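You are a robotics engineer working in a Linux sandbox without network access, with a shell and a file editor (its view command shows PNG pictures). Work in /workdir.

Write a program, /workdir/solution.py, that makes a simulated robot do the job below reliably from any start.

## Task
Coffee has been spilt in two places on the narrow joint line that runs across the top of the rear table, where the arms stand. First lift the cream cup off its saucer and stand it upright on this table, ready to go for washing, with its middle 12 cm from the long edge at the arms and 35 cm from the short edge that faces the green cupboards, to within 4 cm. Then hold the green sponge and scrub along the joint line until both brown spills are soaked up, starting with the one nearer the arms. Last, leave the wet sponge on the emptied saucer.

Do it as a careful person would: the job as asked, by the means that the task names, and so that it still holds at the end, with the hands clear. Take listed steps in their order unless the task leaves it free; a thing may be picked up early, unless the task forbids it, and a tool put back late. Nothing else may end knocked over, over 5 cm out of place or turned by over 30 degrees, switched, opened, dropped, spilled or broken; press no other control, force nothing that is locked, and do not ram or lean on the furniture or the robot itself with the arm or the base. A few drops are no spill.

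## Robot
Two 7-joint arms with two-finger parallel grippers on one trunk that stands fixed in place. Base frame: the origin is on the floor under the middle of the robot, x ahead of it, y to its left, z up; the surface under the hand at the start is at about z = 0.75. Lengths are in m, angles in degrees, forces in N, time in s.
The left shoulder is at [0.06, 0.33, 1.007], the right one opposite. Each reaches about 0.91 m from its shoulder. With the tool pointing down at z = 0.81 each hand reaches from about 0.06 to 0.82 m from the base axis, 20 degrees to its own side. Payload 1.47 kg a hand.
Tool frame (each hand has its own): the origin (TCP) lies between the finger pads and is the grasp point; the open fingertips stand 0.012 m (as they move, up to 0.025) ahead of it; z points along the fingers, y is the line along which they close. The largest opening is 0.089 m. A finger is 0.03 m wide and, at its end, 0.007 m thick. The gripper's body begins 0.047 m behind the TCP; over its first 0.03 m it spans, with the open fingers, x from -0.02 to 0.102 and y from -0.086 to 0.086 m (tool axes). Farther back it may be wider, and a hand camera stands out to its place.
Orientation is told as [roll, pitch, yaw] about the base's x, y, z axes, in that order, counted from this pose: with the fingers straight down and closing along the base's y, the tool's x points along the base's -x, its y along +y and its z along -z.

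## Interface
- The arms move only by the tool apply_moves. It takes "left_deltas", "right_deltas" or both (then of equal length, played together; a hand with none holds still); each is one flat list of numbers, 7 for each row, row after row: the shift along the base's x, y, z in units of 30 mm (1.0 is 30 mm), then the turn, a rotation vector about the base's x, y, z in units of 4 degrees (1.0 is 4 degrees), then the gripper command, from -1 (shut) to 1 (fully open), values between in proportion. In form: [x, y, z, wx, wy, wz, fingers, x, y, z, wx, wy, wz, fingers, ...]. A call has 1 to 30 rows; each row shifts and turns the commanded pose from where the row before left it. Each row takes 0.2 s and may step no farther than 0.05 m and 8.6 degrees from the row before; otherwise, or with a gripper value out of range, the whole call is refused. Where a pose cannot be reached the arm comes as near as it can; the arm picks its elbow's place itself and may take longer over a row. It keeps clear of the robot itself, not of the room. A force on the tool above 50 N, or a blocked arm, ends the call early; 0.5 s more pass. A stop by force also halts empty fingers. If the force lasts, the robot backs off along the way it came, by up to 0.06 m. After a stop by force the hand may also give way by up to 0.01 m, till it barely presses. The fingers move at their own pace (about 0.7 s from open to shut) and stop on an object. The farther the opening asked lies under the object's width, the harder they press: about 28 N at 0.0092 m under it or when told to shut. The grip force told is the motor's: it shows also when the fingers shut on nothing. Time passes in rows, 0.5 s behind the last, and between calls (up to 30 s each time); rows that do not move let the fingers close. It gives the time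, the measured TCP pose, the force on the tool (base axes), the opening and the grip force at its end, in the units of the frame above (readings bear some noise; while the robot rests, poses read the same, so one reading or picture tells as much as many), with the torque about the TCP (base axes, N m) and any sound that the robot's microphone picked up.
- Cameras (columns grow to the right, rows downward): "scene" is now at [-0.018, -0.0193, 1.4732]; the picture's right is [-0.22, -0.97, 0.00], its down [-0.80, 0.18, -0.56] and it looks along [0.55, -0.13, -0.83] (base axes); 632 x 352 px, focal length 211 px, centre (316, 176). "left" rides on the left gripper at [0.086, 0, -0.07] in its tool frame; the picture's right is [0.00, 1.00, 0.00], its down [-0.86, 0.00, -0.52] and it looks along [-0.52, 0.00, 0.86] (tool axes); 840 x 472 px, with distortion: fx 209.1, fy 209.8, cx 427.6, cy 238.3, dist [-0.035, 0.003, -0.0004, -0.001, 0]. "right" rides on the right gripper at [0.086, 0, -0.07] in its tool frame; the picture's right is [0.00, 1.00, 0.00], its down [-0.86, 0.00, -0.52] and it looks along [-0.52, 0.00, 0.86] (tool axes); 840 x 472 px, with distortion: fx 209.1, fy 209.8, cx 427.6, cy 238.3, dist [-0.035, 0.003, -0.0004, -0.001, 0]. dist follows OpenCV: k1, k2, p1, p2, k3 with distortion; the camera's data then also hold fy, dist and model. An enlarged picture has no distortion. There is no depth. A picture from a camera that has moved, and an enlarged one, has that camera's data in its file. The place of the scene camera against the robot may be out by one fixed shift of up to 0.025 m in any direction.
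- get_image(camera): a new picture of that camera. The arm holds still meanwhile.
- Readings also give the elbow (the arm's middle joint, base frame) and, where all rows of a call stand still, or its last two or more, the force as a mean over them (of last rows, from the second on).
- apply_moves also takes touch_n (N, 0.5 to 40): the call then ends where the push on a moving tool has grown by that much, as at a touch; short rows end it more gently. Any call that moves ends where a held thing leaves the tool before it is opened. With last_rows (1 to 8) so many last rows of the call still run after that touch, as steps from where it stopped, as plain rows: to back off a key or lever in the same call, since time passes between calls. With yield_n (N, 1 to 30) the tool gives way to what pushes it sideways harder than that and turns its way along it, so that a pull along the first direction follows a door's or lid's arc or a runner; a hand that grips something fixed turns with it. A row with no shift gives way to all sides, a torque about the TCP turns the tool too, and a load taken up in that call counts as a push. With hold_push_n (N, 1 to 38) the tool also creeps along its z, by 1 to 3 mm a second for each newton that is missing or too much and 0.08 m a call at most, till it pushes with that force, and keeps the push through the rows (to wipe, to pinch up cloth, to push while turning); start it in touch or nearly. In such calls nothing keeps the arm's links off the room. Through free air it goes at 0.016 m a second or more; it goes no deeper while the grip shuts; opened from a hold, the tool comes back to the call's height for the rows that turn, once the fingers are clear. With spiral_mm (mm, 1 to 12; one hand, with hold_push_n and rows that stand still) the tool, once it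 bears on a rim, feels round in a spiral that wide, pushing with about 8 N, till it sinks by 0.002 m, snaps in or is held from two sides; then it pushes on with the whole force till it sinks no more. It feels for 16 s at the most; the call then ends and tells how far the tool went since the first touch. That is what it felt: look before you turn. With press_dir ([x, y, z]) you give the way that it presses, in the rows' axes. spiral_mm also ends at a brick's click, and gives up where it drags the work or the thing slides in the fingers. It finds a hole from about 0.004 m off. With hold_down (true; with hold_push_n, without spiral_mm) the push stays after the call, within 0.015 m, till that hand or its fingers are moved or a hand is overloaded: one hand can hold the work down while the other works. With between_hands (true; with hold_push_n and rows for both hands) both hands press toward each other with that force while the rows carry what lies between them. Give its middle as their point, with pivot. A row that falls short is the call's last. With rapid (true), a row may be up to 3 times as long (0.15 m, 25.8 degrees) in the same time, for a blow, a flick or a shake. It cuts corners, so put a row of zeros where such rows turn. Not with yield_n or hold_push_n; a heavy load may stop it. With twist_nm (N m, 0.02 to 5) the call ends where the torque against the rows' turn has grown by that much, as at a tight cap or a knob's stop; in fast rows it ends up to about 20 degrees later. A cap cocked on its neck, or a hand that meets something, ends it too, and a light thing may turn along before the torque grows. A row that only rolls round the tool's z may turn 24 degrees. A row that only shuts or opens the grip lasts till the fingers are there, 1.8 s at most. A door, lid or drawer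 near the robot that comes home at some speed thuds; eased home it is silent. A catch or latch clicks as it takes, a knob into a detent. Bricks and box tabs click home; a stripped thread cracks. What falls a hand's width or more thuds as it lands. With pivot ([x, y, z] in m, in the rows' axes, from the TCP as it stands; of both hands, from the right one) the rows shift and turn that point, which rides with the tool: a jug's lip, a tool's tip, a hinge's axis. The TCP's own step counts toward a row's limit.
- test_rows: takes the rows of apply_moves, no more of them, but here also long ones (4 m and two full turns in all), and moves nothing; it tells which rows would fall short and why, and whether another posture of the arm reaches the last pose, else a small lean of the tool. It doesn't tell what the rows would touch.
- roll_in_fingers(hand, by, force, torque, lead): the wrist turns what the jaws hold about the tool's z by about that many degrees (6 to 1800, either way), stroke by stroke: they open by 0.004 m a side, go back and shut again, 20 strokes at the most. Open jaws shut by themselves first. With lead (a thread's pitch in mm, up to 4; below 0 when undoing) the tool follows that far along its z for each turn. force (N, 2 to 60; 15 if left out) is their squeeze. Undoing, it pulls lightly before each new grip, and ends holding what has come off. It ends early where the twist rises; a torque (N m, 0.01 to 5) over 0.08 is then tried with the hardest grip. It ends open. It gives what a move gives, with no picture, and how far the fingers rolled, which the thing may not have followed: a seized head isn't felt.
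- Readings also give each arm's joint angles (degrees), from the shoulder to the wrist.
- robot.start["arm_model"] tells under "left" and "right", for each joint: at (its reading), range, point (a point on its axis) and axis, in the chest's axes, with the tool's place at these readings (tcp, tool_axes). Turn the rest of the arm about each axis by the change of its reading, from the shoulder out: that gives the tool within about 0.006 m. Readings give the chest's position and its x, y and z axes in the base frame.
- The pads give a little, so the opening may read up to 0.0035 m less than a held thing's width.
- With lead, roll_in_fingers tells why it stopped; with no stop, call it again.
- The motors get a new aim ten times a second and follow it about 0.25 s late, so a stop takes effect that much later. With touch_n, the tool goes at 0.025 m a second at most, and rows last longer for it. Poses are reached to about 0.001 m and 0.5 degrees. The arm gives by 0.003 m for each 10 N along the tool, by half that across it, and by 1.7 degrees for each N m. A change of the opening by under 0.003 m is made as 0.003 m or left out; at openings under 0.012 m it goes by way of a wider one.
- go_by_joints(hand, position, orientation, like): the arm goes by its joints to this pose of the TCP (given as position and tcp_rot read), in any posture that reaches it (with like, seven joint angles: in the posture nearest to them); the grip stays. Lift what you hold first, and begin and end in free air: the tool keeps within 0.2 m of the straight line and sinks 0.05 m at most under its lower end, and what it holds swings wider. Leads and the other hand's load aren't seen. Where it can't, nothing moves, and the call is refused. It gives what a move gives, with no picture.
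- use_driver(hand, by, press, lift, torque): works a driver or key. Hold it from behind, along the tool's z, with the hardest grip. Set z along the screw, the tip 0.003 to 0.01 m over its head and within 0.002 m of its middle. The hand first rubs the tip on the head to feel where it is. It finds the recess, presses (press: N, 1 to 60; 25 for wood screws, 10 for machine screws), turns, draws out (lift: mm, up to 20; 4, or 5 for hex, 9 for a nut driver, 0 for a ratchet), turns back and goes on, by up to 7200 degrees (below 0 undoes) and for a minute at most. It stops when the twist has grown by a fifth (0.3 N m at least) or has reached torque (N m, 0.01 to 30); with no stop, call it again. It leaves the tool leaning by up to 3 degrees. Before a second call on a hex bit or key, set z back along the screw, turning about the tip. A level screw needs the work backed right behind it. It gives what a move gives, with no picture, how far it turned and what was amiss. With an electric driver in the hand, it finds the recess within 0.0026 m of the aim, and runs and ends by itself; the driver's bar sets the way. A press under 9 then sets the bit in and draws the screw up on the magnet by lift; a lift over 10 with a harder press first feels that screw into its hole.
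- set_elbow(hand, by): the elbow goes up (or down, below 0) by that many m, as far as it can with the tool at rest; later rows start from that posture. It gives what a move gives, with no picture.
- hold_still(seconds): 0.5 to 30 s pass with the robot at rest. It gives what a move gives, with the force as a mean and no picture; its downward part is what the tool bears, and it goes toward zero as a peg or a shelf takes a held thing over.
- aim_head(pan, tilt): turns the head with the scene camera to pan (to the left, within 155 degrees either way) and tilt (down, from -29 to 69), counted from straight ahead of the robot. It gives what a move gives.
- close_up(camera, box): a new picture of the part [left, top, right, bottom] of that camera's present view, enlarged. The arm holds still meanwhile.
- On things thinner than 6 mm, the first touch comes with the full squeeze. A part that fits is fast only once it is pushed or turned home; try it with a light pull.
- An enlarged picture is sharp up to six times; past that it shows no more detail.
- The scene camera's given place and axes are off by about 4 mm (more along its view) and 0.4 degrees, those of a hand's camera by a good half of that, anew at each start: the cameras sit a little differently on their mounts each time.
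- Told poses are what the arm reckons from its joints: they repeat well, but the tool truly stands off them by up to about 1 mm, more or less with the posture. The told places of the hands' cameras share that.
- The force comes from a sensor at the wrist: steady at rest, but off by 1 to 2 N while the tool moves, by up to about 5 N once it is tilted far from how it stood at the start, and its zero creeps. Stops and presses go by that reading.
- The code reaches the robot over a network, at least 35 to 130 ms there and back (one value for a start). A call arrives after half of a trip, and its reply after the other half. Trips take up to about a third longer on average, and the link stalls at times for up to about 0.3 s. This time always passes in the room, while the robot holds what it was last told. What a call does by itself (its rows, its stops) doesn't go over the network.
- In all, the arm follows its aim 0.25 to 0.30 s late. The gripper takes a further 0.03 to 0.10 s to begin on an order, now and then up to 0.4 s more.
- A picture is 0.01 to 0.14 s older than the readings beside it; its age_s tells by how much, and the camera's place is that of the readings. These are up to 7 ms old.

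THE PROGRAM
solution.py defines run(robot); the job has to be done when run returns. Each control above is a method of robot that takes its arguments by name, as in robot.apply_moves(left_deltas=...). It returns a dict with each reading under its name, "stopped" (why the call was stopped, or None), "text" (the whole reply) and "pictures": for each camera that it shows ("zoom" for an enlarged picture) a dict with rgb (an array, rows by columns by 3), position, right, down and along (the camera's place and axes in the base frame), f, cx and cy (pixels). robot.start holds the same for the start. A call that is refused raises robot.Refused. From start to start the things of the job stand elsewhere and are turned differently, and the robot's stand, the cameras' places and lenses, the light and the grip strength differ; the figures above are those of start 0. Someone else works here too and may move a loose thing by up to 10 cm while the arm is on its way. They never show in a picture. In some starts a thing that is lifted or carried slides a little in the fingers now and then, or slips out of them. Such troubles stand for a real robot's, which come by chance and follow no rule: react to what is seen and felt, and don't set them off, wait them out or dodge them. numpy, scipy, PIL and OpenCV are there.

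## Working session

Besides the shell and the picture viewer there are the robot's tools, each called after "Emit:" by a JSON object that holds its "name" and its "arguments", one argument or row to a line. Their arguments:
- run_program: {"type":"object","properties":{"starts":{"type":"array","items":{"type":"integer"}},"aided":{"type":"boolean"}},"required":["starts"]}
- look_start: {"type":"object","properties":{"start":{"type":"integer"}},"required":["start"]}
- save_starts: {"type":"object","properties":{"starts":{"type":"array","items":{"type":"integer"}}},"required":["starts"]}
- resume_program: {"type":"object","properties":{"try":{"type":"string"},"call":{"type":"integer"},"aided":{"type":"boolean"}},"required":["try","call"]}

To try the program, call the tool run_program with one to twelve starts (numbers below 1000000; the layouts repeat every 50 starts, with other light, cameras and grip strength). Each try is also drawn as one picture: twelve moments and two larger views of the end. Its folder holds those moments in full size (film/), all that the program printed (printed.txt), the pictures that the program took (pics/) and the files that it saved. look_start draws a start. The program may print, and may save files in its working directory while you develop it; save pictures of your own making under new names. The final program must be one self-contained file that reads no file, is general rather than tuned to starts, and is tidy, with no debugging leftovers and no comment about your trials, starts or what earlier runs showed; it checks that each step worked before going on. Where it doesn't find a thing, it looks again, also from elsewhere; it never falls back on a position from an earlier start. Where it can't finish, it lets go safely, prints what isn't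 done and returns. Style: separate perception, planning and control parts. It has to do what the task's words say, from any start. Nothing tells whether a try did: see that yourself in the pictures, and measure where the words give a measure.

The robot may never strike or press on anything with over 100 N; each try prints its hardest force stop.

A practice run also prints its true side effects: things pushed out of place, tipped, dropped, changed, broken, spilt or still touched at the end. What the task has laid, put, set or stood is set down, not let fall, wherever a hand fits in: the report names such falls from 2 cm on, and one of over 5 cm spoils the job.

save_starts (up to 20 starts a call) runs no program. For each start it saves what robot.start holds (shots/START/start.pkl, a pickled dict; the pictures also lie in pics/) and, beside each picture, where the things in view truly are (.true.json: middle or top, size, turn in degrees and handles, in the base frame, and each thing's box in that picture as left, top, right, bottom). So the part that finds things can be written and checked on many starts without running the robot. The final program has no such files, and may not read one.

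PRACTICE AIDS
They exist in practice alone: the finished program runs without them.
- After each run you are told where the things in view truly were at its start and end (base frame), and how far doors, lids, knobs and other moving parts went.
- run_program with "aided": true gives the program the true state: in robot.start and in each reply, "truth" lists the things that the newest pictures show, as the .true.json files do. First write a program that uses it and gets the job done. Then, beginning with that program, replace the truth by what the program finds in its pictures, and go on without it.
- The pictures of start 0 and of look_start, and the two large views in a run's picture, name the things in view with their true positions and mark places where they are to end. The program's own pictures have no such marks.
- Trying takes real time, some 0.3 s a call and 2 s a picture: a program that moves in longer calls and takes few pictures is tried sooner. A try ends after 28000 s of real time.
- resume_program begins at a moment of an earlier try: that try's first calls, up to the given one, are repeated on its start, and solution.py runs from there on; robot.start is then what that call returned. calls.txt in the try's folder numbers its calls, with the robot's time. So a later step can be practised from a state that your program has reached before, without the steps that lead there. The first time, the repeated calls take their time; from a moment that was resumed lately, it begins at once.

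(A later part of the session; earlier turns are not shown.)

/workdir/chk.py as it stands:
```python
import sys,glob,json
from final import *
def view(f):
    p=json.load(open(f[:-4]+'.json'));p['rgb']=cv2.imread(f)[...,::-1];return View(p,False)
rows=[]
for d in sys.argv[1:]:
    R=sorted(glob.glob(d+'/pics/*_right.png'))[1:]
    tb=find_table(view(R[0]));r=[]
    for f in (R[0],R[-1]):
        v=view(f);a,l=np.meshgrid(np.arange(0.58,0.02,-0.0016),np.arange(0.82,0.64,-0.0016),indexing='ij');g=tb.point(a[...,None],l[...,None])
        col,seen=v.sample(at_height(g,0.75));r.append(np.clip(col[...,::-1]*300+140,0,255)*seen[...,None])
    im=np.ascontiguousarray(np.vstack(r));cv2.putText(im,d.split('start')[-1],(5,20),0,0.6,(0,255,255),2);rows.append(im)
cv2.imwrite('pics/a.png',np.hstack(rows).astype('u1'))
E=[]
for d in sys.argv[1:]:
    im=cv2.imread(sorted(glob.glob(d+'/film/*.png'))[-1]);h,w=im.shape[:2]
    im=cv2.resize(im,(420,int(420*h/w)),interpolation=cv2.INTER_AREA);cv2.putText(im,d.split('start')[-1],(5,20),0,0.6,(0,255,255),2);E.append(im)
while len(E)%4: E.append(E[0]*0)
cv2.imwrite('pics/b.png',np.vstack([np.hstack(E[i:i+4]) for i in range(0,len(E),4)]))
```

```bash
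cd /workdir && sed -n 800,1141p solution.py
```

```text
    def wipe(self, waypoints, force):
        """Slide the load through the waypoints, pressing it down all the way."""
        steps, here = [], self.pose.xy
        for point in waypoints:
            count = int(distance(here, point) / (CARRY_SPEED * ROW_TIME)) + 1
            steps += [(at_height((point - here) / count, 0.0), np.zeros(3))] * count
            here = point
        stop = self._play(steps, hold_push_n=force, press_dir=[0, 0, -1])
        if stop:
            raise Setback(f"the wipe was {stop}")

    def withdraw(self):
        """Set down what is held, and end with open fingers above the things on the table."""
        if self.load:
            with suppress(Setback):
                self.feel_to(replace(self.pose, z=TABLE_Z + 0.027), 3.0)
        if self.opening != FULL_OPENING:
            self.release()
        self.rise_to(0.88)

    def park(self):
        self.withdraw()
        self.move(parking(self.side))

    def start_afresh(self):
        """Park in the rest posture, so that repeated steps do not wind the arm into a poor one."""
        self.park()
        pose = parking(self.side)
        orientation = Rotation.from_matrix(pose.axes @ FINGERS_DOWN).as_euler("xyz", degrees=True)
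        for dip in (0.0, 0.1):  # unwinding the wrist takes the tool lower
            with suppress(self.robot.Refused):
                reply = self.robot.go_by_joints(hand=self.side, position=pose.raised(-dip).position.tolist(),
                                                orientation=orientation.tolist(), like=REST_POSTURE)
                self.readings.update(reply)
                self.last_yaw = pose.yaw
                return


# ======================================================================================
# The job
# ======================================================================================

ATTEMPTS = 7


class Job:
    def __init__(self, robot):
        readings = dict(robot.start)
        self.left, self.right = Hand(robot, "left", readings), Hand(robot, "right", readings)
        self.table = self.joint = self.spills = self.saucer = None
        self.sponge_pose = None  # the tool's pose when the held sponge lies flat on the table

    # ---------------------------------------------------------------- looking

    def search(self, hand, what, find):
        """Look for a thing from one lookout after another."""
        for lookout in lookouts(hand.side):
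            found = find(hand.look_from(lookout))
            if found is not None:
                return found
        raise Setback(f"{what} is nowhere to be seen")

    @property
    def work_area(self):
        """The middle and the radius of the part of the table that the arms can reach."""
        return self.table.point(0.3, 0.5), 0.42

    def survey(self):
        views = []

        def with_spills(view):
            views.append(view)
            return find_spills(views, self.table)

        def with_table(view):
            views.append(view)
            return find_table(view)

        self.left.park()
        self.table = self.search(self.right, "the table's corner", with_table)
        self.saucer = self.search(self.right, "the saucer", lambda view: find_saucer(view, *self.work_area))
        self.right.park()
        self.joint, self.spills = self.search(self.left, "a spill on the joint line", with_spills)
        self.left.park()

    def attempt(self, step, remedy=None):
        """Repeat a step until it tells that its result has been seen. The remedy follows a setback."""
        upset = False
        for _ in range(ATTEMPTS):
            try:
                if upset:
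                    for hand in sorted((self.left, self.right), key=lambda hand: hand.pose.z):
                        hand.start_afresh()
                    if remedy:
                        remedy()
                upset = False
                if step():
                    return
            except Setback as setback:
                print(f"Setback: {setback}.")
                upset = True
        raise JobError(f"no success in {ATTEMPTS} attempts")

    # ---------------------------------------------------------------- the cup

    def stand_cup_aside(self):
        self.attempt(self.move_cup, remedy=self.see_to_fallen_cup)
        self.right.park()

    def move_cup(self):
        hand, place = self.right, self.table.point(*CUP_PLACE)
        centre = self.search(hand, "the upright cup", lambda view: find_cup(view, *self.work_area))
        if distance(centre, place) < CUP_PLACE_TOLERANCE:
            return True
        overview = hand.look()
        sponge = find_sponge(overview, self.table)
        if sponge is not None and sponge.distance_to(place) < CUP_CLEARANCE:
            hand.park()
            self.attempt(self.shift_sponge)
            return False
        grip = self.take_cup(centre, place)
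        on_saucer = distance(grip.xy, self.saucer) < SAUCER_RADIUS + 0.05
        standing = replace(grip, xy=place, z=hand.pose.z - SAUCER_FLOOR * on_saucer)
        waypoints, height = plan_carry(grip.xy, place, find_clutter(overview, self.table))
        for xy in [grip.xy, *waypoints]:
            hand.move(replace(standing, xy=xy).raised(height))
        # An early touch is harmless if the cup has only slid down in the fingers: its rim tells.
        if hand.lower_to_rest(standing) > 0.022 and find_cup(hand.look(), place, 0.012) is None:
            lifted = hand.pose.raised(0.025)
            hand.move(lifted)
            hand.move(replace(lifted, xy=grip.xy))
            raise Setback("the cup does not come down onto the table")
        hand.withdraw()
        return False

    def measure_cup(self, around):
        view = self.right.look()
        centre = find_cup(view, around, 0.14)
        if centre is None:
            raise Setback("the cup is not where it was")
        return Cup(centre, find_handle(view, centre))

    def take_cup(self, centre, place):
        hand = self.right
        hand.move(plan_close_look(hand.side, centre))
        cup = self.measure_cup(centre)
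        for _ in range(4):
            grip = plan_cup_grip(hand.side, cup, place)
            hand.move(grip.raised(0.065))
            before, cup = cup, self.measure_cup(cup.centre)
            if distance(cup.centre, before.centre) < 0.01 and abs(wrap(cup.handle - before.handle)) < 12:
                break
        else:
            raise Setback("the cup's place and turn did not read the same twice")
        grip = replace(grip, xy=cup.centre)
        hand.move(grip.raised(0.042), tolerance=0.001)
        if hand.feel_to(grip, 2.5):
            if hand.pose.z > grip.z + 0.011:
                raise Setback("a finger came down on the cup or on something beside it")
            hand.move(replace(grip, z=hand.pose.z + 0.003))  # a low neighbour leaves room enough
        hand.grip("cup", CUP_SQUEEZE)
        if abs(hand.reading("grip_width") - CUP_WIDTH) > 0.006:
            raise Setback("the fingers are not across the cup's rim")
        return grip

    def see_to_fallen_cup(self):
        """See how the cup has come to rest, and stand it up again as long as it lies tipped over."""
        for _ in range(3):
            views = [self.right.look_from(pose) for pose in lookouts("right")]
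            cup = find_loose_cup(views, *self.work_area, least_match=0.4)
            if cup is not None:
                views = [self.right.look_from(pose) for pose in plan_look_around("right", cup.middle[:2])]
                cup = find_loose_cup(views, cup.middle[:2], 0.08, least_match=0.55)
            self.right.start_afresh()
            if cup is None or cup.tilt < 15:
                return
            print("The cup has tipped over; standing it up.")
            self.stand_cup_up(cup, find_loose_handle(views, cup))
        raise Setback("the cup does not stay upright")

    def stand_cup_up(self, cup, handle):
        stands = [at_height(self.table.point(*CUP_PLACE), TABLE_Z),
                  at_height(self.saucer, TABLE_Z + SAUCER_FLOOR)]
        for side, poses in plan_righting(cup, handle, stands):
            hand = self.left if side == "left" else self.right
            if hand.can_follow(poses):
                break
        else:
            raise JobError("the fallen cup is out of both arms' reach")
        above, ready, grip, *carry, standing = poses
        hand.move(above)
        hand.set_opening(WALL_OPENING)
        hand.move(ready)
        if hand.feel_to(grip, 3.0):
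            raise Setback("a finger met something on its way into the cup")
        hand.grip("cup", 0.0)
        for pose in carry:
            hand.move(pose)
        hand.lower_to_rest(standing)
        hand.start_afresh()

    # ---------------------------------------------------------------- the sponge

    @property
    def dry_spot(self):
        """The point of the joint line half way between the spills."""
        ahead = np.mean([self.table.local(spill.mean(axis=0))[0] for spill in self.spills])
        return self.table.point(ahead, self.joint)

    def sponge_work(self):
        """The poses at which the sponge has to lie flat."""
        z = TABLE_Z + SPONGE_HEIGHT
        strokes = [xy for spill in self.spills for lane in plan_scrub(self.table, spill) for xy in lane[:2]]
        return [Pose(self.saucer, z + HIGH_CARRY, easy_yaw("left", self.saucer), 0.0),
                *(Pose(xy, z, self.table.angle + 180, 0.0) for xy in strokes)]

    def sponge_rise(self, xy):
        return SPONGE_SEAT if distance(xy, self.saucer) < SAUCER_RADIUS + 0.02 else 0.0

    def take_sponge(self):
        hand = self.left
        if hand.load:
            return
        sponge = self.search(hand, "the sponge", lambda view: find_sponge(view, self.table))
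        for _ in range(4):
            rise = self.sponge_rise(sponge.centre)
            grip = plan_sponge_grip(hand.side, sponge, rise, self.sponge_work())
            hand.move(grip.raised(0.09))
            before, sponge = sponge, find_sponge(hand.look(), self.table, rise)
            if sponge is None:
                raise Setback("the sponge is not where it was")
            turned = abs(wrap(sponge.angle - before.angle, 180))
            if distance(sponge.centre, before.centre) < 0.012 and turned < 8:
                break
        else:
            raise Setback("the sponge's place and turn did not read the same twice")
        grip = replace(grip, xy=sponge.centre, yaw=grip.yaw + wrap(sponge.angle - grip.yaw, 180))
        hand.move(grip.raised(0.045))
        if hand.feel_to(grip, 3.5) and hand.pose.z > grip.z + 0.006:
            raise Setback("a finger came down on something beside the sponge")
        hand.grip("sponge", SPONGE_SQUEEZE)
        overhang = find_overhang(hand.look(), at_height(grip.xy, TABLE_Z + rise), grip.yaw + 180)
        if abs(overhang - SPONGE_LENGTH / 2) > 0.016:
            raise Setback("the fingers are not at the sponge's middle")
        self.sponge_pose = replace(grip, z=grip.z - rise + 0.005, yaw=self.table.angle + 180)

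    def carry_sponge(self, pose):
        """Bring the sponge over the place where the tool would have this pose."""
        hand = self.left
        height = self.sponge_pose.z + LOW_CARRY + 0.005
        if hand.pose.z < height - 0.005:
            hand.rise_to(height)
        hand.move(replace(pose, z=height))

    def lay_sponge(self, pose):
        self.carry_sponge(pose)
        self.left.lower_to_rest(pose)
        self.left.withdraw()

    def shift_sponge(self):
        """Take the sponge out of the cup's way."""
        self.take_sponge()
        self.lay_sponge(replace(self.sponge_pose, xy=self.dry_spot))
        self.left.park()
        return True

    def scrub(self, spill):
        self.attempt(lambda: self.scrub_once(spill))

    def scrub_once(self, spill):
        """Come down at the near spill, wipe along the line to this one, scrub it and look."""
        hand, table = self.left, self.table
        self.take_sponge()
        start = replace(self.sponge_pose, xy=self.spills[0].mean(axis=0))
        self.carry_sponge(start)
        if hand.lower_to_rest(start) > 0.009:
            self.lay_sponge(replace(start, xy=self.dry_spot))
            raise Setback("the sponge has slid down in the fingers")
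        for lane in plan_scrub(table, spill):
            hand.wipe(lane, SCRUB_FORCE)
            if hand.pose.z - fingertip_depth(start.lean) < TABLE_Z + 0.002:
                self.lay_sponge(replace(start, xy=self.dry_spot))
                raise Setback("the sponge has slid up in the fingers")
        middle = spill.mean(axis=0)
        self.carry_sponge(replace(start, xy=middle - 0.03 * table.ahead - 0.12 * table.left))
        remains = find_coffee([hand.look()], table, self.joint, 0.3e-4)
        return not any(distance(patch.mean(axis=0), middle) < 0.07 for patch in remains)

    def leave_sponge(self):
        self.attempt(self.put_sponge_on_saucer)
        self.left.park()

    def put_sponge_on_saucer(self):
        hand = self.left
        self.take_sponge()
        for _ in range(3):
            pose = replace(self.sponge_pose, xy=self.saucer, yaw=easy_yaw(hand.side, self.saucer))
            leans = LEANS[LEANS >= pose.lean]
            pose = replace(pose, lean=least_lean(hand.side, [pose.raised(HIGH_CARRY)], leans))
            self.carry_sponge(pose)
            before, self.saucer = self.saucer, self.locate_saucer()
            if distance(before, self.saucer) < 0.015:
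                break
        self.lay_sponge(replace(pose, xy=self.saucer).raised(SPONGE_SEAT))
        view = hand.look()
        sponge, saucer = find_sponge(view, self.table, SPONGE_SEAT), find_saucer(view, self.saucer, 0.05)
        self.saucer = self.saucer if saucer is None else saucer
        return sponge is not None and distance(sponge.centre, self.saucer) < 0.02

    def locate_saucer(self):
        saucer = find_saucer(self.left.look(), self.saucer, 0.13)
        if saucer is None:
            self.carry_sponge(replace(self.sponge_pose, xy=self.dry_spot))
            saucer = self.search(self.right, "the saucer", lambda view: find_saucer(view, *self.work_area))
            self.right.park()
        return saucer

    def stand_clear(self):
        for hand in (self.left, self.right):
            with suppress(Setback):
                hand.park()


def run(robot):
    job = Job(robot)
    steps = [
        ("finding the table, the saucer and the spills", job.survey),
        ("standing the cup at its place", job.stand_cup_aside),
        ("soaking up the near spill", lambda: job.scrub(job.spills[0])),
        ("soaking up the far spill", lambda: job.scrub(job.spills[1])),
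        ("leaving the sponge on the saucer", job.leave_sponge),
        ("making sure that the cup is still at its place", job.stand_cup_aside),
    ]
    for index, (_, step) in enumerate(steps):
        try:
            step()
        except (JobError, Setback, robot.Refused) as error:
            job.stand_clear()
            print(f"Stopped: {error}. Not done: {'; '.join(name for name, _ in steps[index:])}.")
            return
    print("Done: the cup is at its place, both spills are soaked up and the sponge is on the saucer.")
```

```bash
cd /workdir && ls runs/027_start35; cat runs/027_start35/printed.txt | tail -40; cp solution.py final_v3.py
```

```text
calls.txt
film
film.png
full.txt
log.pkl
pics
printed.txt
solution.py
Done: the cup is at its place, both spills are soaked up and the sponge is on the saucer.
```

Emit:
{"name": "run_program", "arguments": {
  "starts": [44,45,46,47,48,49,85,76,78,90,93,97]
}}

```text
start 44: the program ran to its end; ended at 142 s after 76 calls; force stops 0; side effects: none; picture: runs/028_start44/film.png
truly, at the start (base frame, m): coffee cup middle [0.642, -0.083, 0.783], turned -55.0 degrees; rear table top [0.657, 0.15, 0.75], turned 90.0 degrees; sponge middle [0.535, 0.099, 0.766]; saucer middle [0.635, -0.073, 0.76], turned 90.0 degrees; glasses case lid middle [0.626, -0.228, 0.779], turned to -0.0 degrees (shut 0.0, open 95.0); glasses case middle [0.626, -0.228, 0.759], turned 114.0 degrees
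truly, at the end (base frame, m): coffee cup middle [0.418, -0.231, 0.778], turned -55.0 degrees; rear table top [0.657, 0.15, 0.75], turned 90.0 degrees; sponge middle [0.636, -0.075, 0.778]; saucer middle [0.635, -0.073, 0.76], turned 90.0 degrees; plastic wrapping film middle [0.558, 0.53, 0.754], its own corners [[0.719, 0.476, 0.758], [0.642, 0.68, 0.754], [0.404, 0.574, 0.762], [0.475, 0.421, 0.782]], 90% lying open; glasses case lid middle [0.626, -0.228, 0.779], turned to -0.0 degrees (shut 0.0, open 95.0)
truly, parts that move: glasses case lid turns from 0 (shut) to 95 (open) degrees: -0 at the start, -0 to -0 on the way, -0 at the end
Done: the cup is at its place, both spills are soaked up and the sponge is on the saucer.

start 45: the program ran to its end; ended at 342 s after 196 calls; force stops 0; side effects: none; picture: runs/028_start45/film.png
truly, at the start (base frame, m): coffee cup middle [0.698, -0.034, 0.783], turned -55.0 degrees; rear table top [0.657, 0.25, 0.75], turned 90.0 degrees; sponge middle [0.382, -0.004, 0.766]; saucer middle [0.691, -0.025, 0.76], turned 90.0 degrees; glasses case lid middle [0.683, -0.18, 0.779], turned to -0.0 degrees (shut 0.0, open 95.0)
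truly, at the end (base frame, m): coffee cup middle [0.419, -0.123, 0.778], turned -29.0 degrees; rear table top [0.657, 0.25, 0.75], turned 90.0 degrees; sponge middle [0.693, -0.026, 0.778]; saucer middle [0.691, -0.025, 0.76], turned 90.0 degrees; plastic wrapping film middle [0.558, 0.63, 0.754], its own corners [[0.719, 0.576, 0.758], [0.642, 0.78, 0.754], [0.404, 0.674, 0.762], [0.475, 0.521, 0.782]], 90% lying open
truly, parts that move: glasses case lid turns from 0 (shut) to 95 (open) degrees: -0 at the start, -0 to -0 on the way, -0 at the end; small easel prop leg turns from 0 (shut) to 39 (open) degrees: 38.9 at the start, 38.9 to 38.9 on the way, 38.9 at the end
Setback: the cup slipped out of the fingers.
Setback: the cup slipped out of the fingers.
Setback: the cup slipped out of the fingers.
Done: the cup is at its place, both spills are soaked up and the sponge is on the saucer.

start 46: the program ran to its end; ended at 143 s after 78 calls; force stops 0; side effects: none; picture: runs/028_start46/film.png
truly, at the start (base frame, m): coffee cup middle [0.594, -0.033, 0.783], turned -55.0 degrees; rear table top [0.607, 0.2, 0.75], turned 90.0 degrees; sponge middle [0.416, 0.015, 0.766]; saucer middle [0.587, -0.023, 0.76], turned 90.0 degrees; glasses case lid middle [0.578, -0.178, 0.779], turned to -0.0 degrees (shut 0.0, open 95.0); glasses case middle [0.578, -0.178, 0.759], turned 114.0 degrees; plastic wrapping film middle [0.508, 0.58, 0.754], its own corners [[0.669, 0.526, 0.758], [0.592, 0.73, 0.754], [0.354, 0.624, 0.762], [0.425, 0.471, 0.782]], 90% lying open; kitchen roll middle [0.869, 0.189, 0.862], turned 90.0 degrees; glass pebble middle [0.317, 0.504, 0.753], turned -70.0 degrees; flat paintbrush middle [0.72, 0.64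, 0.755], turned -81.0 degrees; round paintbrush middle [0.753, 0.653, 0.755], turned -88.0 degrees
truly, at the end (base frame, m): coffee cup middle [0.371, -0.174, 0.778], turned -52.0 degrees; rear table top [0.607, 0.2, 0.75], turned 90.0 degrees; sponge middle [0.589, -0.026, 0.778]; saucer middle [0.587, -0.023, 0.76], turned 90.0 degrees; plastic wrapping film middle [0.508, 0.58, 0.754], its own corners [[0.669, 0.526, 0.758], [0.592, 0.73, 0.754], [0.354, 0.624, 0.762], [0.425, 0.471, 0.782]], 90% lying open; glasses case lid middle [0.578, -0.178, 0.779], turned to -0.0 degrees (shut 0.0, open 95.0)
truly, parts that move: glasses case lid turns from 0 (shut) to 95 (open) degrees: -0 at the start, -0 to -0 on the way, -0 at the end
Done: the cup is at its place, both spills are soaked up and the sponge is on the saucer.

start 47: the program ran to its end; ended at 150 s after 74 calls; force stops 0; side effects: none; picture: runs/028_start47/film.png
truly, at the start (base frame, m): coffee cup middle [0.516, 0.017, 0.783], turned -55.0 degrees; rear table top [0.607, 0.25, 0.75], turned 90.0 degrees; sponge middle [0.33, 0.011, 0.766]; saucer middle [0.509, 0.027, 0.76], turned 90.0 degrees; glasses case lid middle [0.5, -0.128, 0.779], turned to -0.0 degrees (shut 0.0, open 95.0); glasses case middle [0.5, -0.128, 0.759], turned 114.0 degrees; glass pebble middle [0.275, 0.485, 0.753], turned -110.0 degrees
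truly, at the end (base frame, m): coffee cup middle [0.37, -0.127, 0.778], turned -54.0 degrees; rear table top [0.607, 0.25, 0.75], turned 90.0 degrees; sponge middle [0.513, 0.024, 0.778]; saucer middle [0.509, 0.027, 0.76], turned 90.0 degrees; plastic wrapping film middle [0.508, 0.63, 0.754], its own corners [[0.669, 0.576, 0.758], [0.592, 0.78, 0.754], [0.354, 0.674, 0.762], [0.425, 0.521, 0.782]], 90% lying open; glasses case lid middle [0.5, -0.128, 0.779], turned to -0.0 degrees (shut 0.0, open 95.0)
truly, parts that move: glasses case lid turns from 0 (shut) to 95 (open) degrees: -0 at the start, -0 to -0 on the way, -0 at the end
Done: the cup is at its place, both spills are soaked up and the sponge is on the saucer.

start 48: the program ran to its end; ended at 143 s after 76 calls; force stops 0; side effects: none; picture: runs/028_start48/film.png
truly, at the start (base frame, m): coffee cup middle [0.602, -0.033, 0.783], turned -55.0 degrees; rear table top [0.607, 0.2, 0.75], turned 90.0 degrees; sponge middle [0.402, -0.041, 0.766]; saucer middle [0.595, -0.023, 0.76], turned 90.0 degrees; glasses case lid middle [0.586, -0.178, 0.779], turned to -0.0 degrees (shut 0.0, open 95.0); glasses case middle [0.586, -0.178, 0.759], turned 114.0 degrees
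truly, at the end (base frame, m): coffee cup middle [0.367, -0.173, 0.778], turned -56.0 degrees; rear table top [0.607, 0.2, 0.75], turned 90.0 degrees; sponge middle [0.596, -0.023, 0.778]; saucer middle [0.595, -0.023, 0.76], turned 90.0 degrees; plastic wrapping film middle [0.508, 0.58, 0.754], its own corners [[0.669, 0.526, 0.758], [0.592, 0.73, 0.754], [0.354, 0.624, 0.762], [0.425, 0.471, 0.782]], 90% lying open; glasses case lid middle [0.586, -0.178, 0.779], turned to -0.0 degrees (shut 0.0, open 95.0)
truly, parts that move: glasses case lid turns from 0 (shut) to 95 (open) degrees: -0 at the start, -0 to -0 on the way, -0 at the end
Done: the cup is at its place, both spills are soaked up and the sponge is on the saucer.

start 49: the program ran to its end; ended at 148 s after 77 calls; force stops 0; side effects: none; picture: runs/028_start49/film.png
truly, at the start (base frame, m): coffee cup middle [0.648, -0.109, 0.783], turned -55.0 degrees; rear table top [0.607, 0.2, 0.75], turned 90.0 degrees; sponge middle [0.626, 0.047, 0.766]; saucer middle [0.641, -0.099, 0.76], turned 90.0 degrees; glasses case lid middle [0.633, -0.254, 0.779], turned to -0.0 degrees (shut 0.0, open 95.0); glass pebble middle [0.368, 0.439, 0.753], turned 90.0 degrees; glasses case middle [0.633, -0.254, 0.759], turned 114.0 degrees; glass pebble middle [0.275, 0.435, 0.753], turned -110.0 degrees; glass pebble middle [0.317, 0.504, 0.753], turned -70.0 degrees; plastic wrapping film middle [0.508, 0.58, 0.754], its own corners [[0.669, 0.526, 0.758], [0.592, 0.73, 0.754], [0.354, 0.624, 0.762], [0.425, 0.471, 0.782]], 90% lying open; kitchen roll middle [0.869, 0.189, 0.862], turned 90.0 degrees
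truly, at the end (base frame, m): coffee cup middle [0.369, -0.178, 0.778], turned -55.0 degrees; rear table top [0.607, 0.2, 0.75], turned 90.0 degrees; sponge middle [0.642, -0.098, 0.778]; saucer middle [0.641, -0.099, 0.76], turned 90.0 degrees; plastic wrapping film middle [0.508, 0.58, 0.754], its own corners [[0.669, 0.526, 0.758], [0.592, 0.73, 0.754], [0.354, 0.624, 0.762], [0.425, 0.471, 0.782]], 90% lying open; glasses case lid middle [0.633, -0.254, 0.779], turned to -0.0 degrees (shut 0.0, open 95.0)
truly, parts that move: glasses case lid turns from 0 (shut) to 95 (open) degrees: -0 at the start, -0 to -0 on the way, -0 at the end; small easel prop leg turns from 0 (shut) to 39 (open) degrees: 38.9 at the start, 38.9 to 38.9 on the way, 38.9 at the end
Done: the cup is at its place, both spills are soaked up and the sponge is on the saucer.

start 85: the program ran to its end; ended at 146 s after 74 calls; force stops 0; side effects: none; picture: runs/028_start85/film.png
truly, at the start (base frame, m): coffee cup middle [0.629, 0.017, 0.783], turned -55.0 degrees; rear table top [0.557, 0.25, 0.75], turned 90.0 degrees; sponge middle [0.362, 0.013, 0.766]; saucer middle [0.622, 0.027, 0.76], turned 90.0 degrees; glasses case lid middle [0.614, -0.128, 0.779], turned to -0.0 degrees (shut 0.0, open 95.0); glasses case middle [0.614, -0.128, 0.759], turned 114.0 degrees; glass pebble middle [0.319, 0.489, 0.753], turned 90.0 degrees
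truly, at the end (base frame, m): coffee cup middle [0.32, -0.13, 0.778], turned -54.0 degrees; rear table top [0.557, 0.25, 0.75], turned 90.0 degrees; sponge middle [0.626, 0.025, 0.778]; saucer middle [0.622, 0.027, 0.76], turned 90.0 degrees; plastic wrapping film middle [0.458, 0.63, 0.754], its own corners [[0.62, 0.576, 0.758], [0.542, 0.779, 0.754], [0.304, 0.674, 0.762], [0.375, 0.521, 0.782]], 90% lying open
truly, parts that move: glasses case lid turns from 0 (shut) to 95 (open) degrees: -0 at the start, -0 to -0 on the way, -0 at the end; small easel prop leg turns from 0 (shut) to 39 (open) degrees: 38.9 at the start, 38.9 to 38.9 on the way, 38.9 at the end
Done: the cup is at its place, both spills are soaked up and the sponge is on the saucer.

start 76: the program ran to its end; ended at 201 s after 115 calls; force stops 0; side effects: none; picture: runs/028_start76/film.png
truly, at the start (base frame, m): coffee cup middle [0.468, -0.083, 0.783], turned -55.0 degrees; rear table top [0.557, 0.15, 0.75], turned 90.0 degrees; sponge middle [0.237, -0.029, 0.766]; saucer middle [0.461, -0.073, 0.76], turned 90.0 degrees; glasses case lid middle [0.452, -0.228, 0.779], turned to -0.0 degrees (shut 0.0, open 95.0); glasses case middle [0.452, -0.228, 0.759], turned 114.0 degrees; kitchen roll middle [0.819, 0.139, 0.862], turned 90.0 degrees; glass pebble middle [0.226, 0.385, 0.753], turned -110.0 degrees
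truly, at the end (base frame, m): coffee cup middle [0.317, -0.227, 0.778], turned -44.0 degrees; rear table top [0.557, 0.15, 0.75], turned 90.0 degrees; sponge middle [0.462, -0.075, 0.778]; saucer middle [0.461, -0.073, 0.76], turned 90.0 degrees; plastic wrapping film middle [0.458, 0.53, 0.754], its own corners [[0.619, 0.476, 0.758], [0.542, 0.68, 0.754], [0.304, 0.574, 0.762], [0.375, 0.421, 0.782]], 90% lying open; glasses case lid middle [0.452, -0.228, 0.779], turned to -0.0 degrees (shut 0.0, open 95.0); glasses case middle [0.452, -0.228, 0.759], turned 114.0 degrees
truly, parts that move: glasses case lid turns from 0 (shut) to 95 (open) degrees: -0 at the start, -0 to -0 on the way, -0 at the end
Setback: the cup slipped out of the fingers.
Done: the cup is at its place, both spills are soaked up and the sponge is on the saucer.

start 78: the program ran to its end; ended at 148 s after 76 calls; force stops 0; side effects: none; picture: runs/028_start78/film.png
truly, at the start (base frame, m): coffee cup middle [0.615, 0.017, 0.783], turned -55.0 degrees; rear table top [0.657, 0.25, 0.75], turned 90.0 degrees; sponge middle [0.405, 0.127, 0.766]; saucer middle [0.608, 0.027, 0.76], turned 90.0 degrees; glasses case lid middle [0.6, -0.128, 0.779], turned to -0.0 degrees (shut 0.0, open 95.0); glasses case middle [0.6, -0.128, 0.759], turned 114.0 degrees; glass pebble middle [0.325, 0.485, 0.753], turned -110.0 degrees
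truly, at the end (base frame, m): coffee cup middle [0.418, -0.133, 0.778], turned -55.0 degrees; rear table top [0.657, 0.25, 0.75], turned 90.0 degrees; sponge middle [0.612, 0.026, 0.778]; saucer middle [0.608, 0.027, 0.76], turned 90.0 degrees; plastic wrapping film middle [0.558, 0.63, 0.754], its own corners [[0.719, 0.576, 0.758], [0.642, 0.78, 0.754], [0.404, 0.674, 0.762], [0.475, 0.521, 0.782]], 90% lying open
truly, parts that move: glasses case lid turns from 0 (shut) to 95 (open) degrees: -0 at the start, -0 to -0 on the way, -0 at the end
Done: the cup is at its place, both spills are soaked up and the sponge is on the saucer.

start 90: the program ran to its end; ended at 142 s after 76 calls; force stops 0; side effects: none; picture: runs/028_start90/film.png
truly, at the start (base frame, m): coffee cup middle [0.67, 0.018, 0.783], turned -55.0 degrees; rear table top [0.657, 0.25, 0.75], turned 90.0 degrees; sponge middle [0.418, 0.147, 0.766]; saucer middle [0.663, 0.027, 0.76], turned 90.0 degrees; glasses case lid middle [0.655, -0.128, 0.779], turned to -0.0 degrees (shut 0.0, open 95.0); plastic wrapping film middle [0.558, 0.63, 0.754], its own corners [[0.719, 0.576, 0.758], [0.642, 0.78, 0.754], [0.404, 0.674, 0.762], [0.475, 0.521, 0.782]], 90% lying open; glasses case middle [0.655, -0.128, 0.759], turned 114.0 degrees
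truly, at the end (base frame, m): coffee cup middle [0.419, -0.127, 0.778], turned -57.0 degrees; rear table top [0.657, 0.25, 0.75], turned 90.0 degrees; sponge middle [0.664, 0.023, 0.778]; saucer middle [0.663, 0.027, 0.76], turned 90.0 degrees; plastic wrapping film middle [0.558, 0.63, 0.754], its own corners [[0.719, 0.576, 0.758], [0.642, 0.78, 0.754], [0.404, 0.674, 0.762], [0.475, 0.521, 0.782]], 90% lying open
truly, parts that move: glasses case lid turns from 0 (shut) to 95 (open) degrees: -0 at the start, -0 to -0 on the way, -0 at the end
Done: the cup is at its place, both spills are soaked up and the sponge is on the saucer.

start 93: the program ran to its end; ended at 146 s after 75 calls; force stops 0; side effects: none; picture: runs/028_start93/film.png
truly, at the start (base frame, m): coffee cup middle [0.552, -0.033, 0.783], turned -55.0 degrees; rear table top [0.557, 0.2, 0.75], turned 90.0 degrees; sponge middle [0.461, 0.181, 0.766]; saucer middle [0.545, -0.023, 0.76], turned 90.0 degrees; glasses case lid middle [0.536, -0.178, 0.779], turned to -0.0 degrees (shut 0.0, open 95.0); glasses case middle [0.536, -0.178, 0.759], turned 114.0 degrees; glass pebble middle [0.225, 0.435, 0.753], turned -110.0 degrees; plastic wrapping film middle [0.458, 0.58, 0.754], its own corners [[0.619, 0.526, 0.758], [0.542, 0.73, 0.754], [0.304, 0.624, 0.762], [0.375, 0.471, 0.782]], 90% lying open; kitchen roll middle [0.819, 0.189, 0.862], turned 90.0 degrees
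truly, at the end (base frame, m): coffee cup middle [0.317, -0.175, 0.778], turned -55.0 degrees; rear table top [0.557, 0.2, 0.75], turned 90.0 degrees; sponge middle [0.548, -0.025, 0.778]; saucer middle [0.545, -0.023, 0.76], turned 90.0 degrees; plastic wrapping film middle [0.458, 0.58, 0.754], its own corners [[0.619, 0.526, 0.758], [0.542, 0.73, 0.754], [0.304, 0.624, 0.762], [0.375, 0.471, 0.782]], 90% lying open; glasses case lid middle [0.536, -0.178, 0.779], turned to -0.0 degrees (shut 0.0, open 95.0); glasses case middle [0.536, -0.178, 0.759], turned 114.0 degrees
truly, parts that move: glasses case lid turns from 0 (shut) to 95 (open) degrees: -0 at the start, -0 to -0 on the way, -0 at the end
Done: the cup is at its place, both spills are soaked up and the sponge is on the saucer.

start 97: the program ran to its end; ended at 176 s after 93 calls; force stops 0; side effects: coffee cup was let fall 4 cm into its place; picture: runs/028_start97/film.png
truly, at the start (base frame, m): coffee cup middle [0.516, 0.017, 0.783], turned -55.0 degrees; rear table top [0.607, 0.25, 0.75], turned 90.0 degrees; sponge middle [0.33, 0.011, 0.766]; saucer middle [0.509, 0.027, 0.76], turned 90.0 degrees; glasses case lid middle [0.5, -0.128, 0.779], turned to -0.0 degrees (shut 0.0, open 95.0); glasses case middle [0.5, -0.128, 0.759], turned 114.0 degrees
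truly, at the end (base frame, m): coffee cup middle [0.36, -0.127, 0.778], turned -71.0 degrees; rear table top [0.607, 0.25, 0.75], turned 90.0 degrees; sponge middle [0.512, 0.025, 0.778]; saucer middle [0.509, 0.027, 0.76], turned 90.0 degrees; plastic wrapping film middle [0.508, 0.63, 0.754], its own corners [[0.67, 0.576, 0.758], [0.592, 0.779, 0.754], [0.354, 0.674, 0.762], [0.425, 0.521, 0.782]], 90% lying open; glasses case lid middle [0.5, -0.128, 0.779], turned to -0.0 degrees (shut 0.0, open 95.0)
truly, parts that move: glasses case lid turns from 0 (shut) to 95 (open) degrees: -0 at the start, -0 to -0 on the way, -0 at the end
Setback: the cup slipped out of the fingers.
Done: the cup is at its place, both spills are soaked up and the sponge is on the saucer.
```

```bash
cd /workdir && python3 chk.py runs/028_start* && cat runs/028_start97/calls.txt | cut -c1-170 | sed -n 1,50p
```

```text
1 3.1 s apply_moves
2 5.9 s apply_moves
3 9.0 s apply_moves
4 11.8 s apply_moves
5 11.9 s get_image
6 12.9 s apply_moves
7 13.0 s get_image
8 15.2 s apply_moves
9 17.2 s apply_moves
10 17.3 s get_image
11 19.5 s apply_moves
12 21.5 s apply_moves
13 21.6 s get_image
14 21.9 s get_image
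15 24.7 s apply_moves
16 24.8 s get_image
17 28.0 s apply_moves
18 28.1 s get_image
19 29.2 s apply_moves
20 31.6 s apply_moves
21 33.1 s apply_moves
22 34.4 s apply_moves
23 37.6 s apply_moves
24 39.1 s apply_moves
25 40.1 s apply_moves
26 43.4 s apply_moves
27 45.3 s go_by_joints
28 46.2 s apply_moves
29 47.1 s go_by_joints
30 49.0 s apply_moves
31 49.1 s get_image
32 50.8 s apply_moves
33 50.9 s get_image
34 53.1 s apply_moves
35 53.2 s get_image
36 59.3 s apply_moves
37 59.4 s get_image
38 60.9 s apply_moves
39 61.0 s get_image
40 62.3 s apply_moves
41 62.4 s get_image
42 63.7 s apply_moves
43 63.8 s get_image
44 74.6 s apply_moves
45 75.5 s go_by_joints
46 77.4 s apply_moves
47 77.5 s get_image
48 79.7 s apply_moves
49 81.7 s apply_moves
50 81.8 s get_image
```

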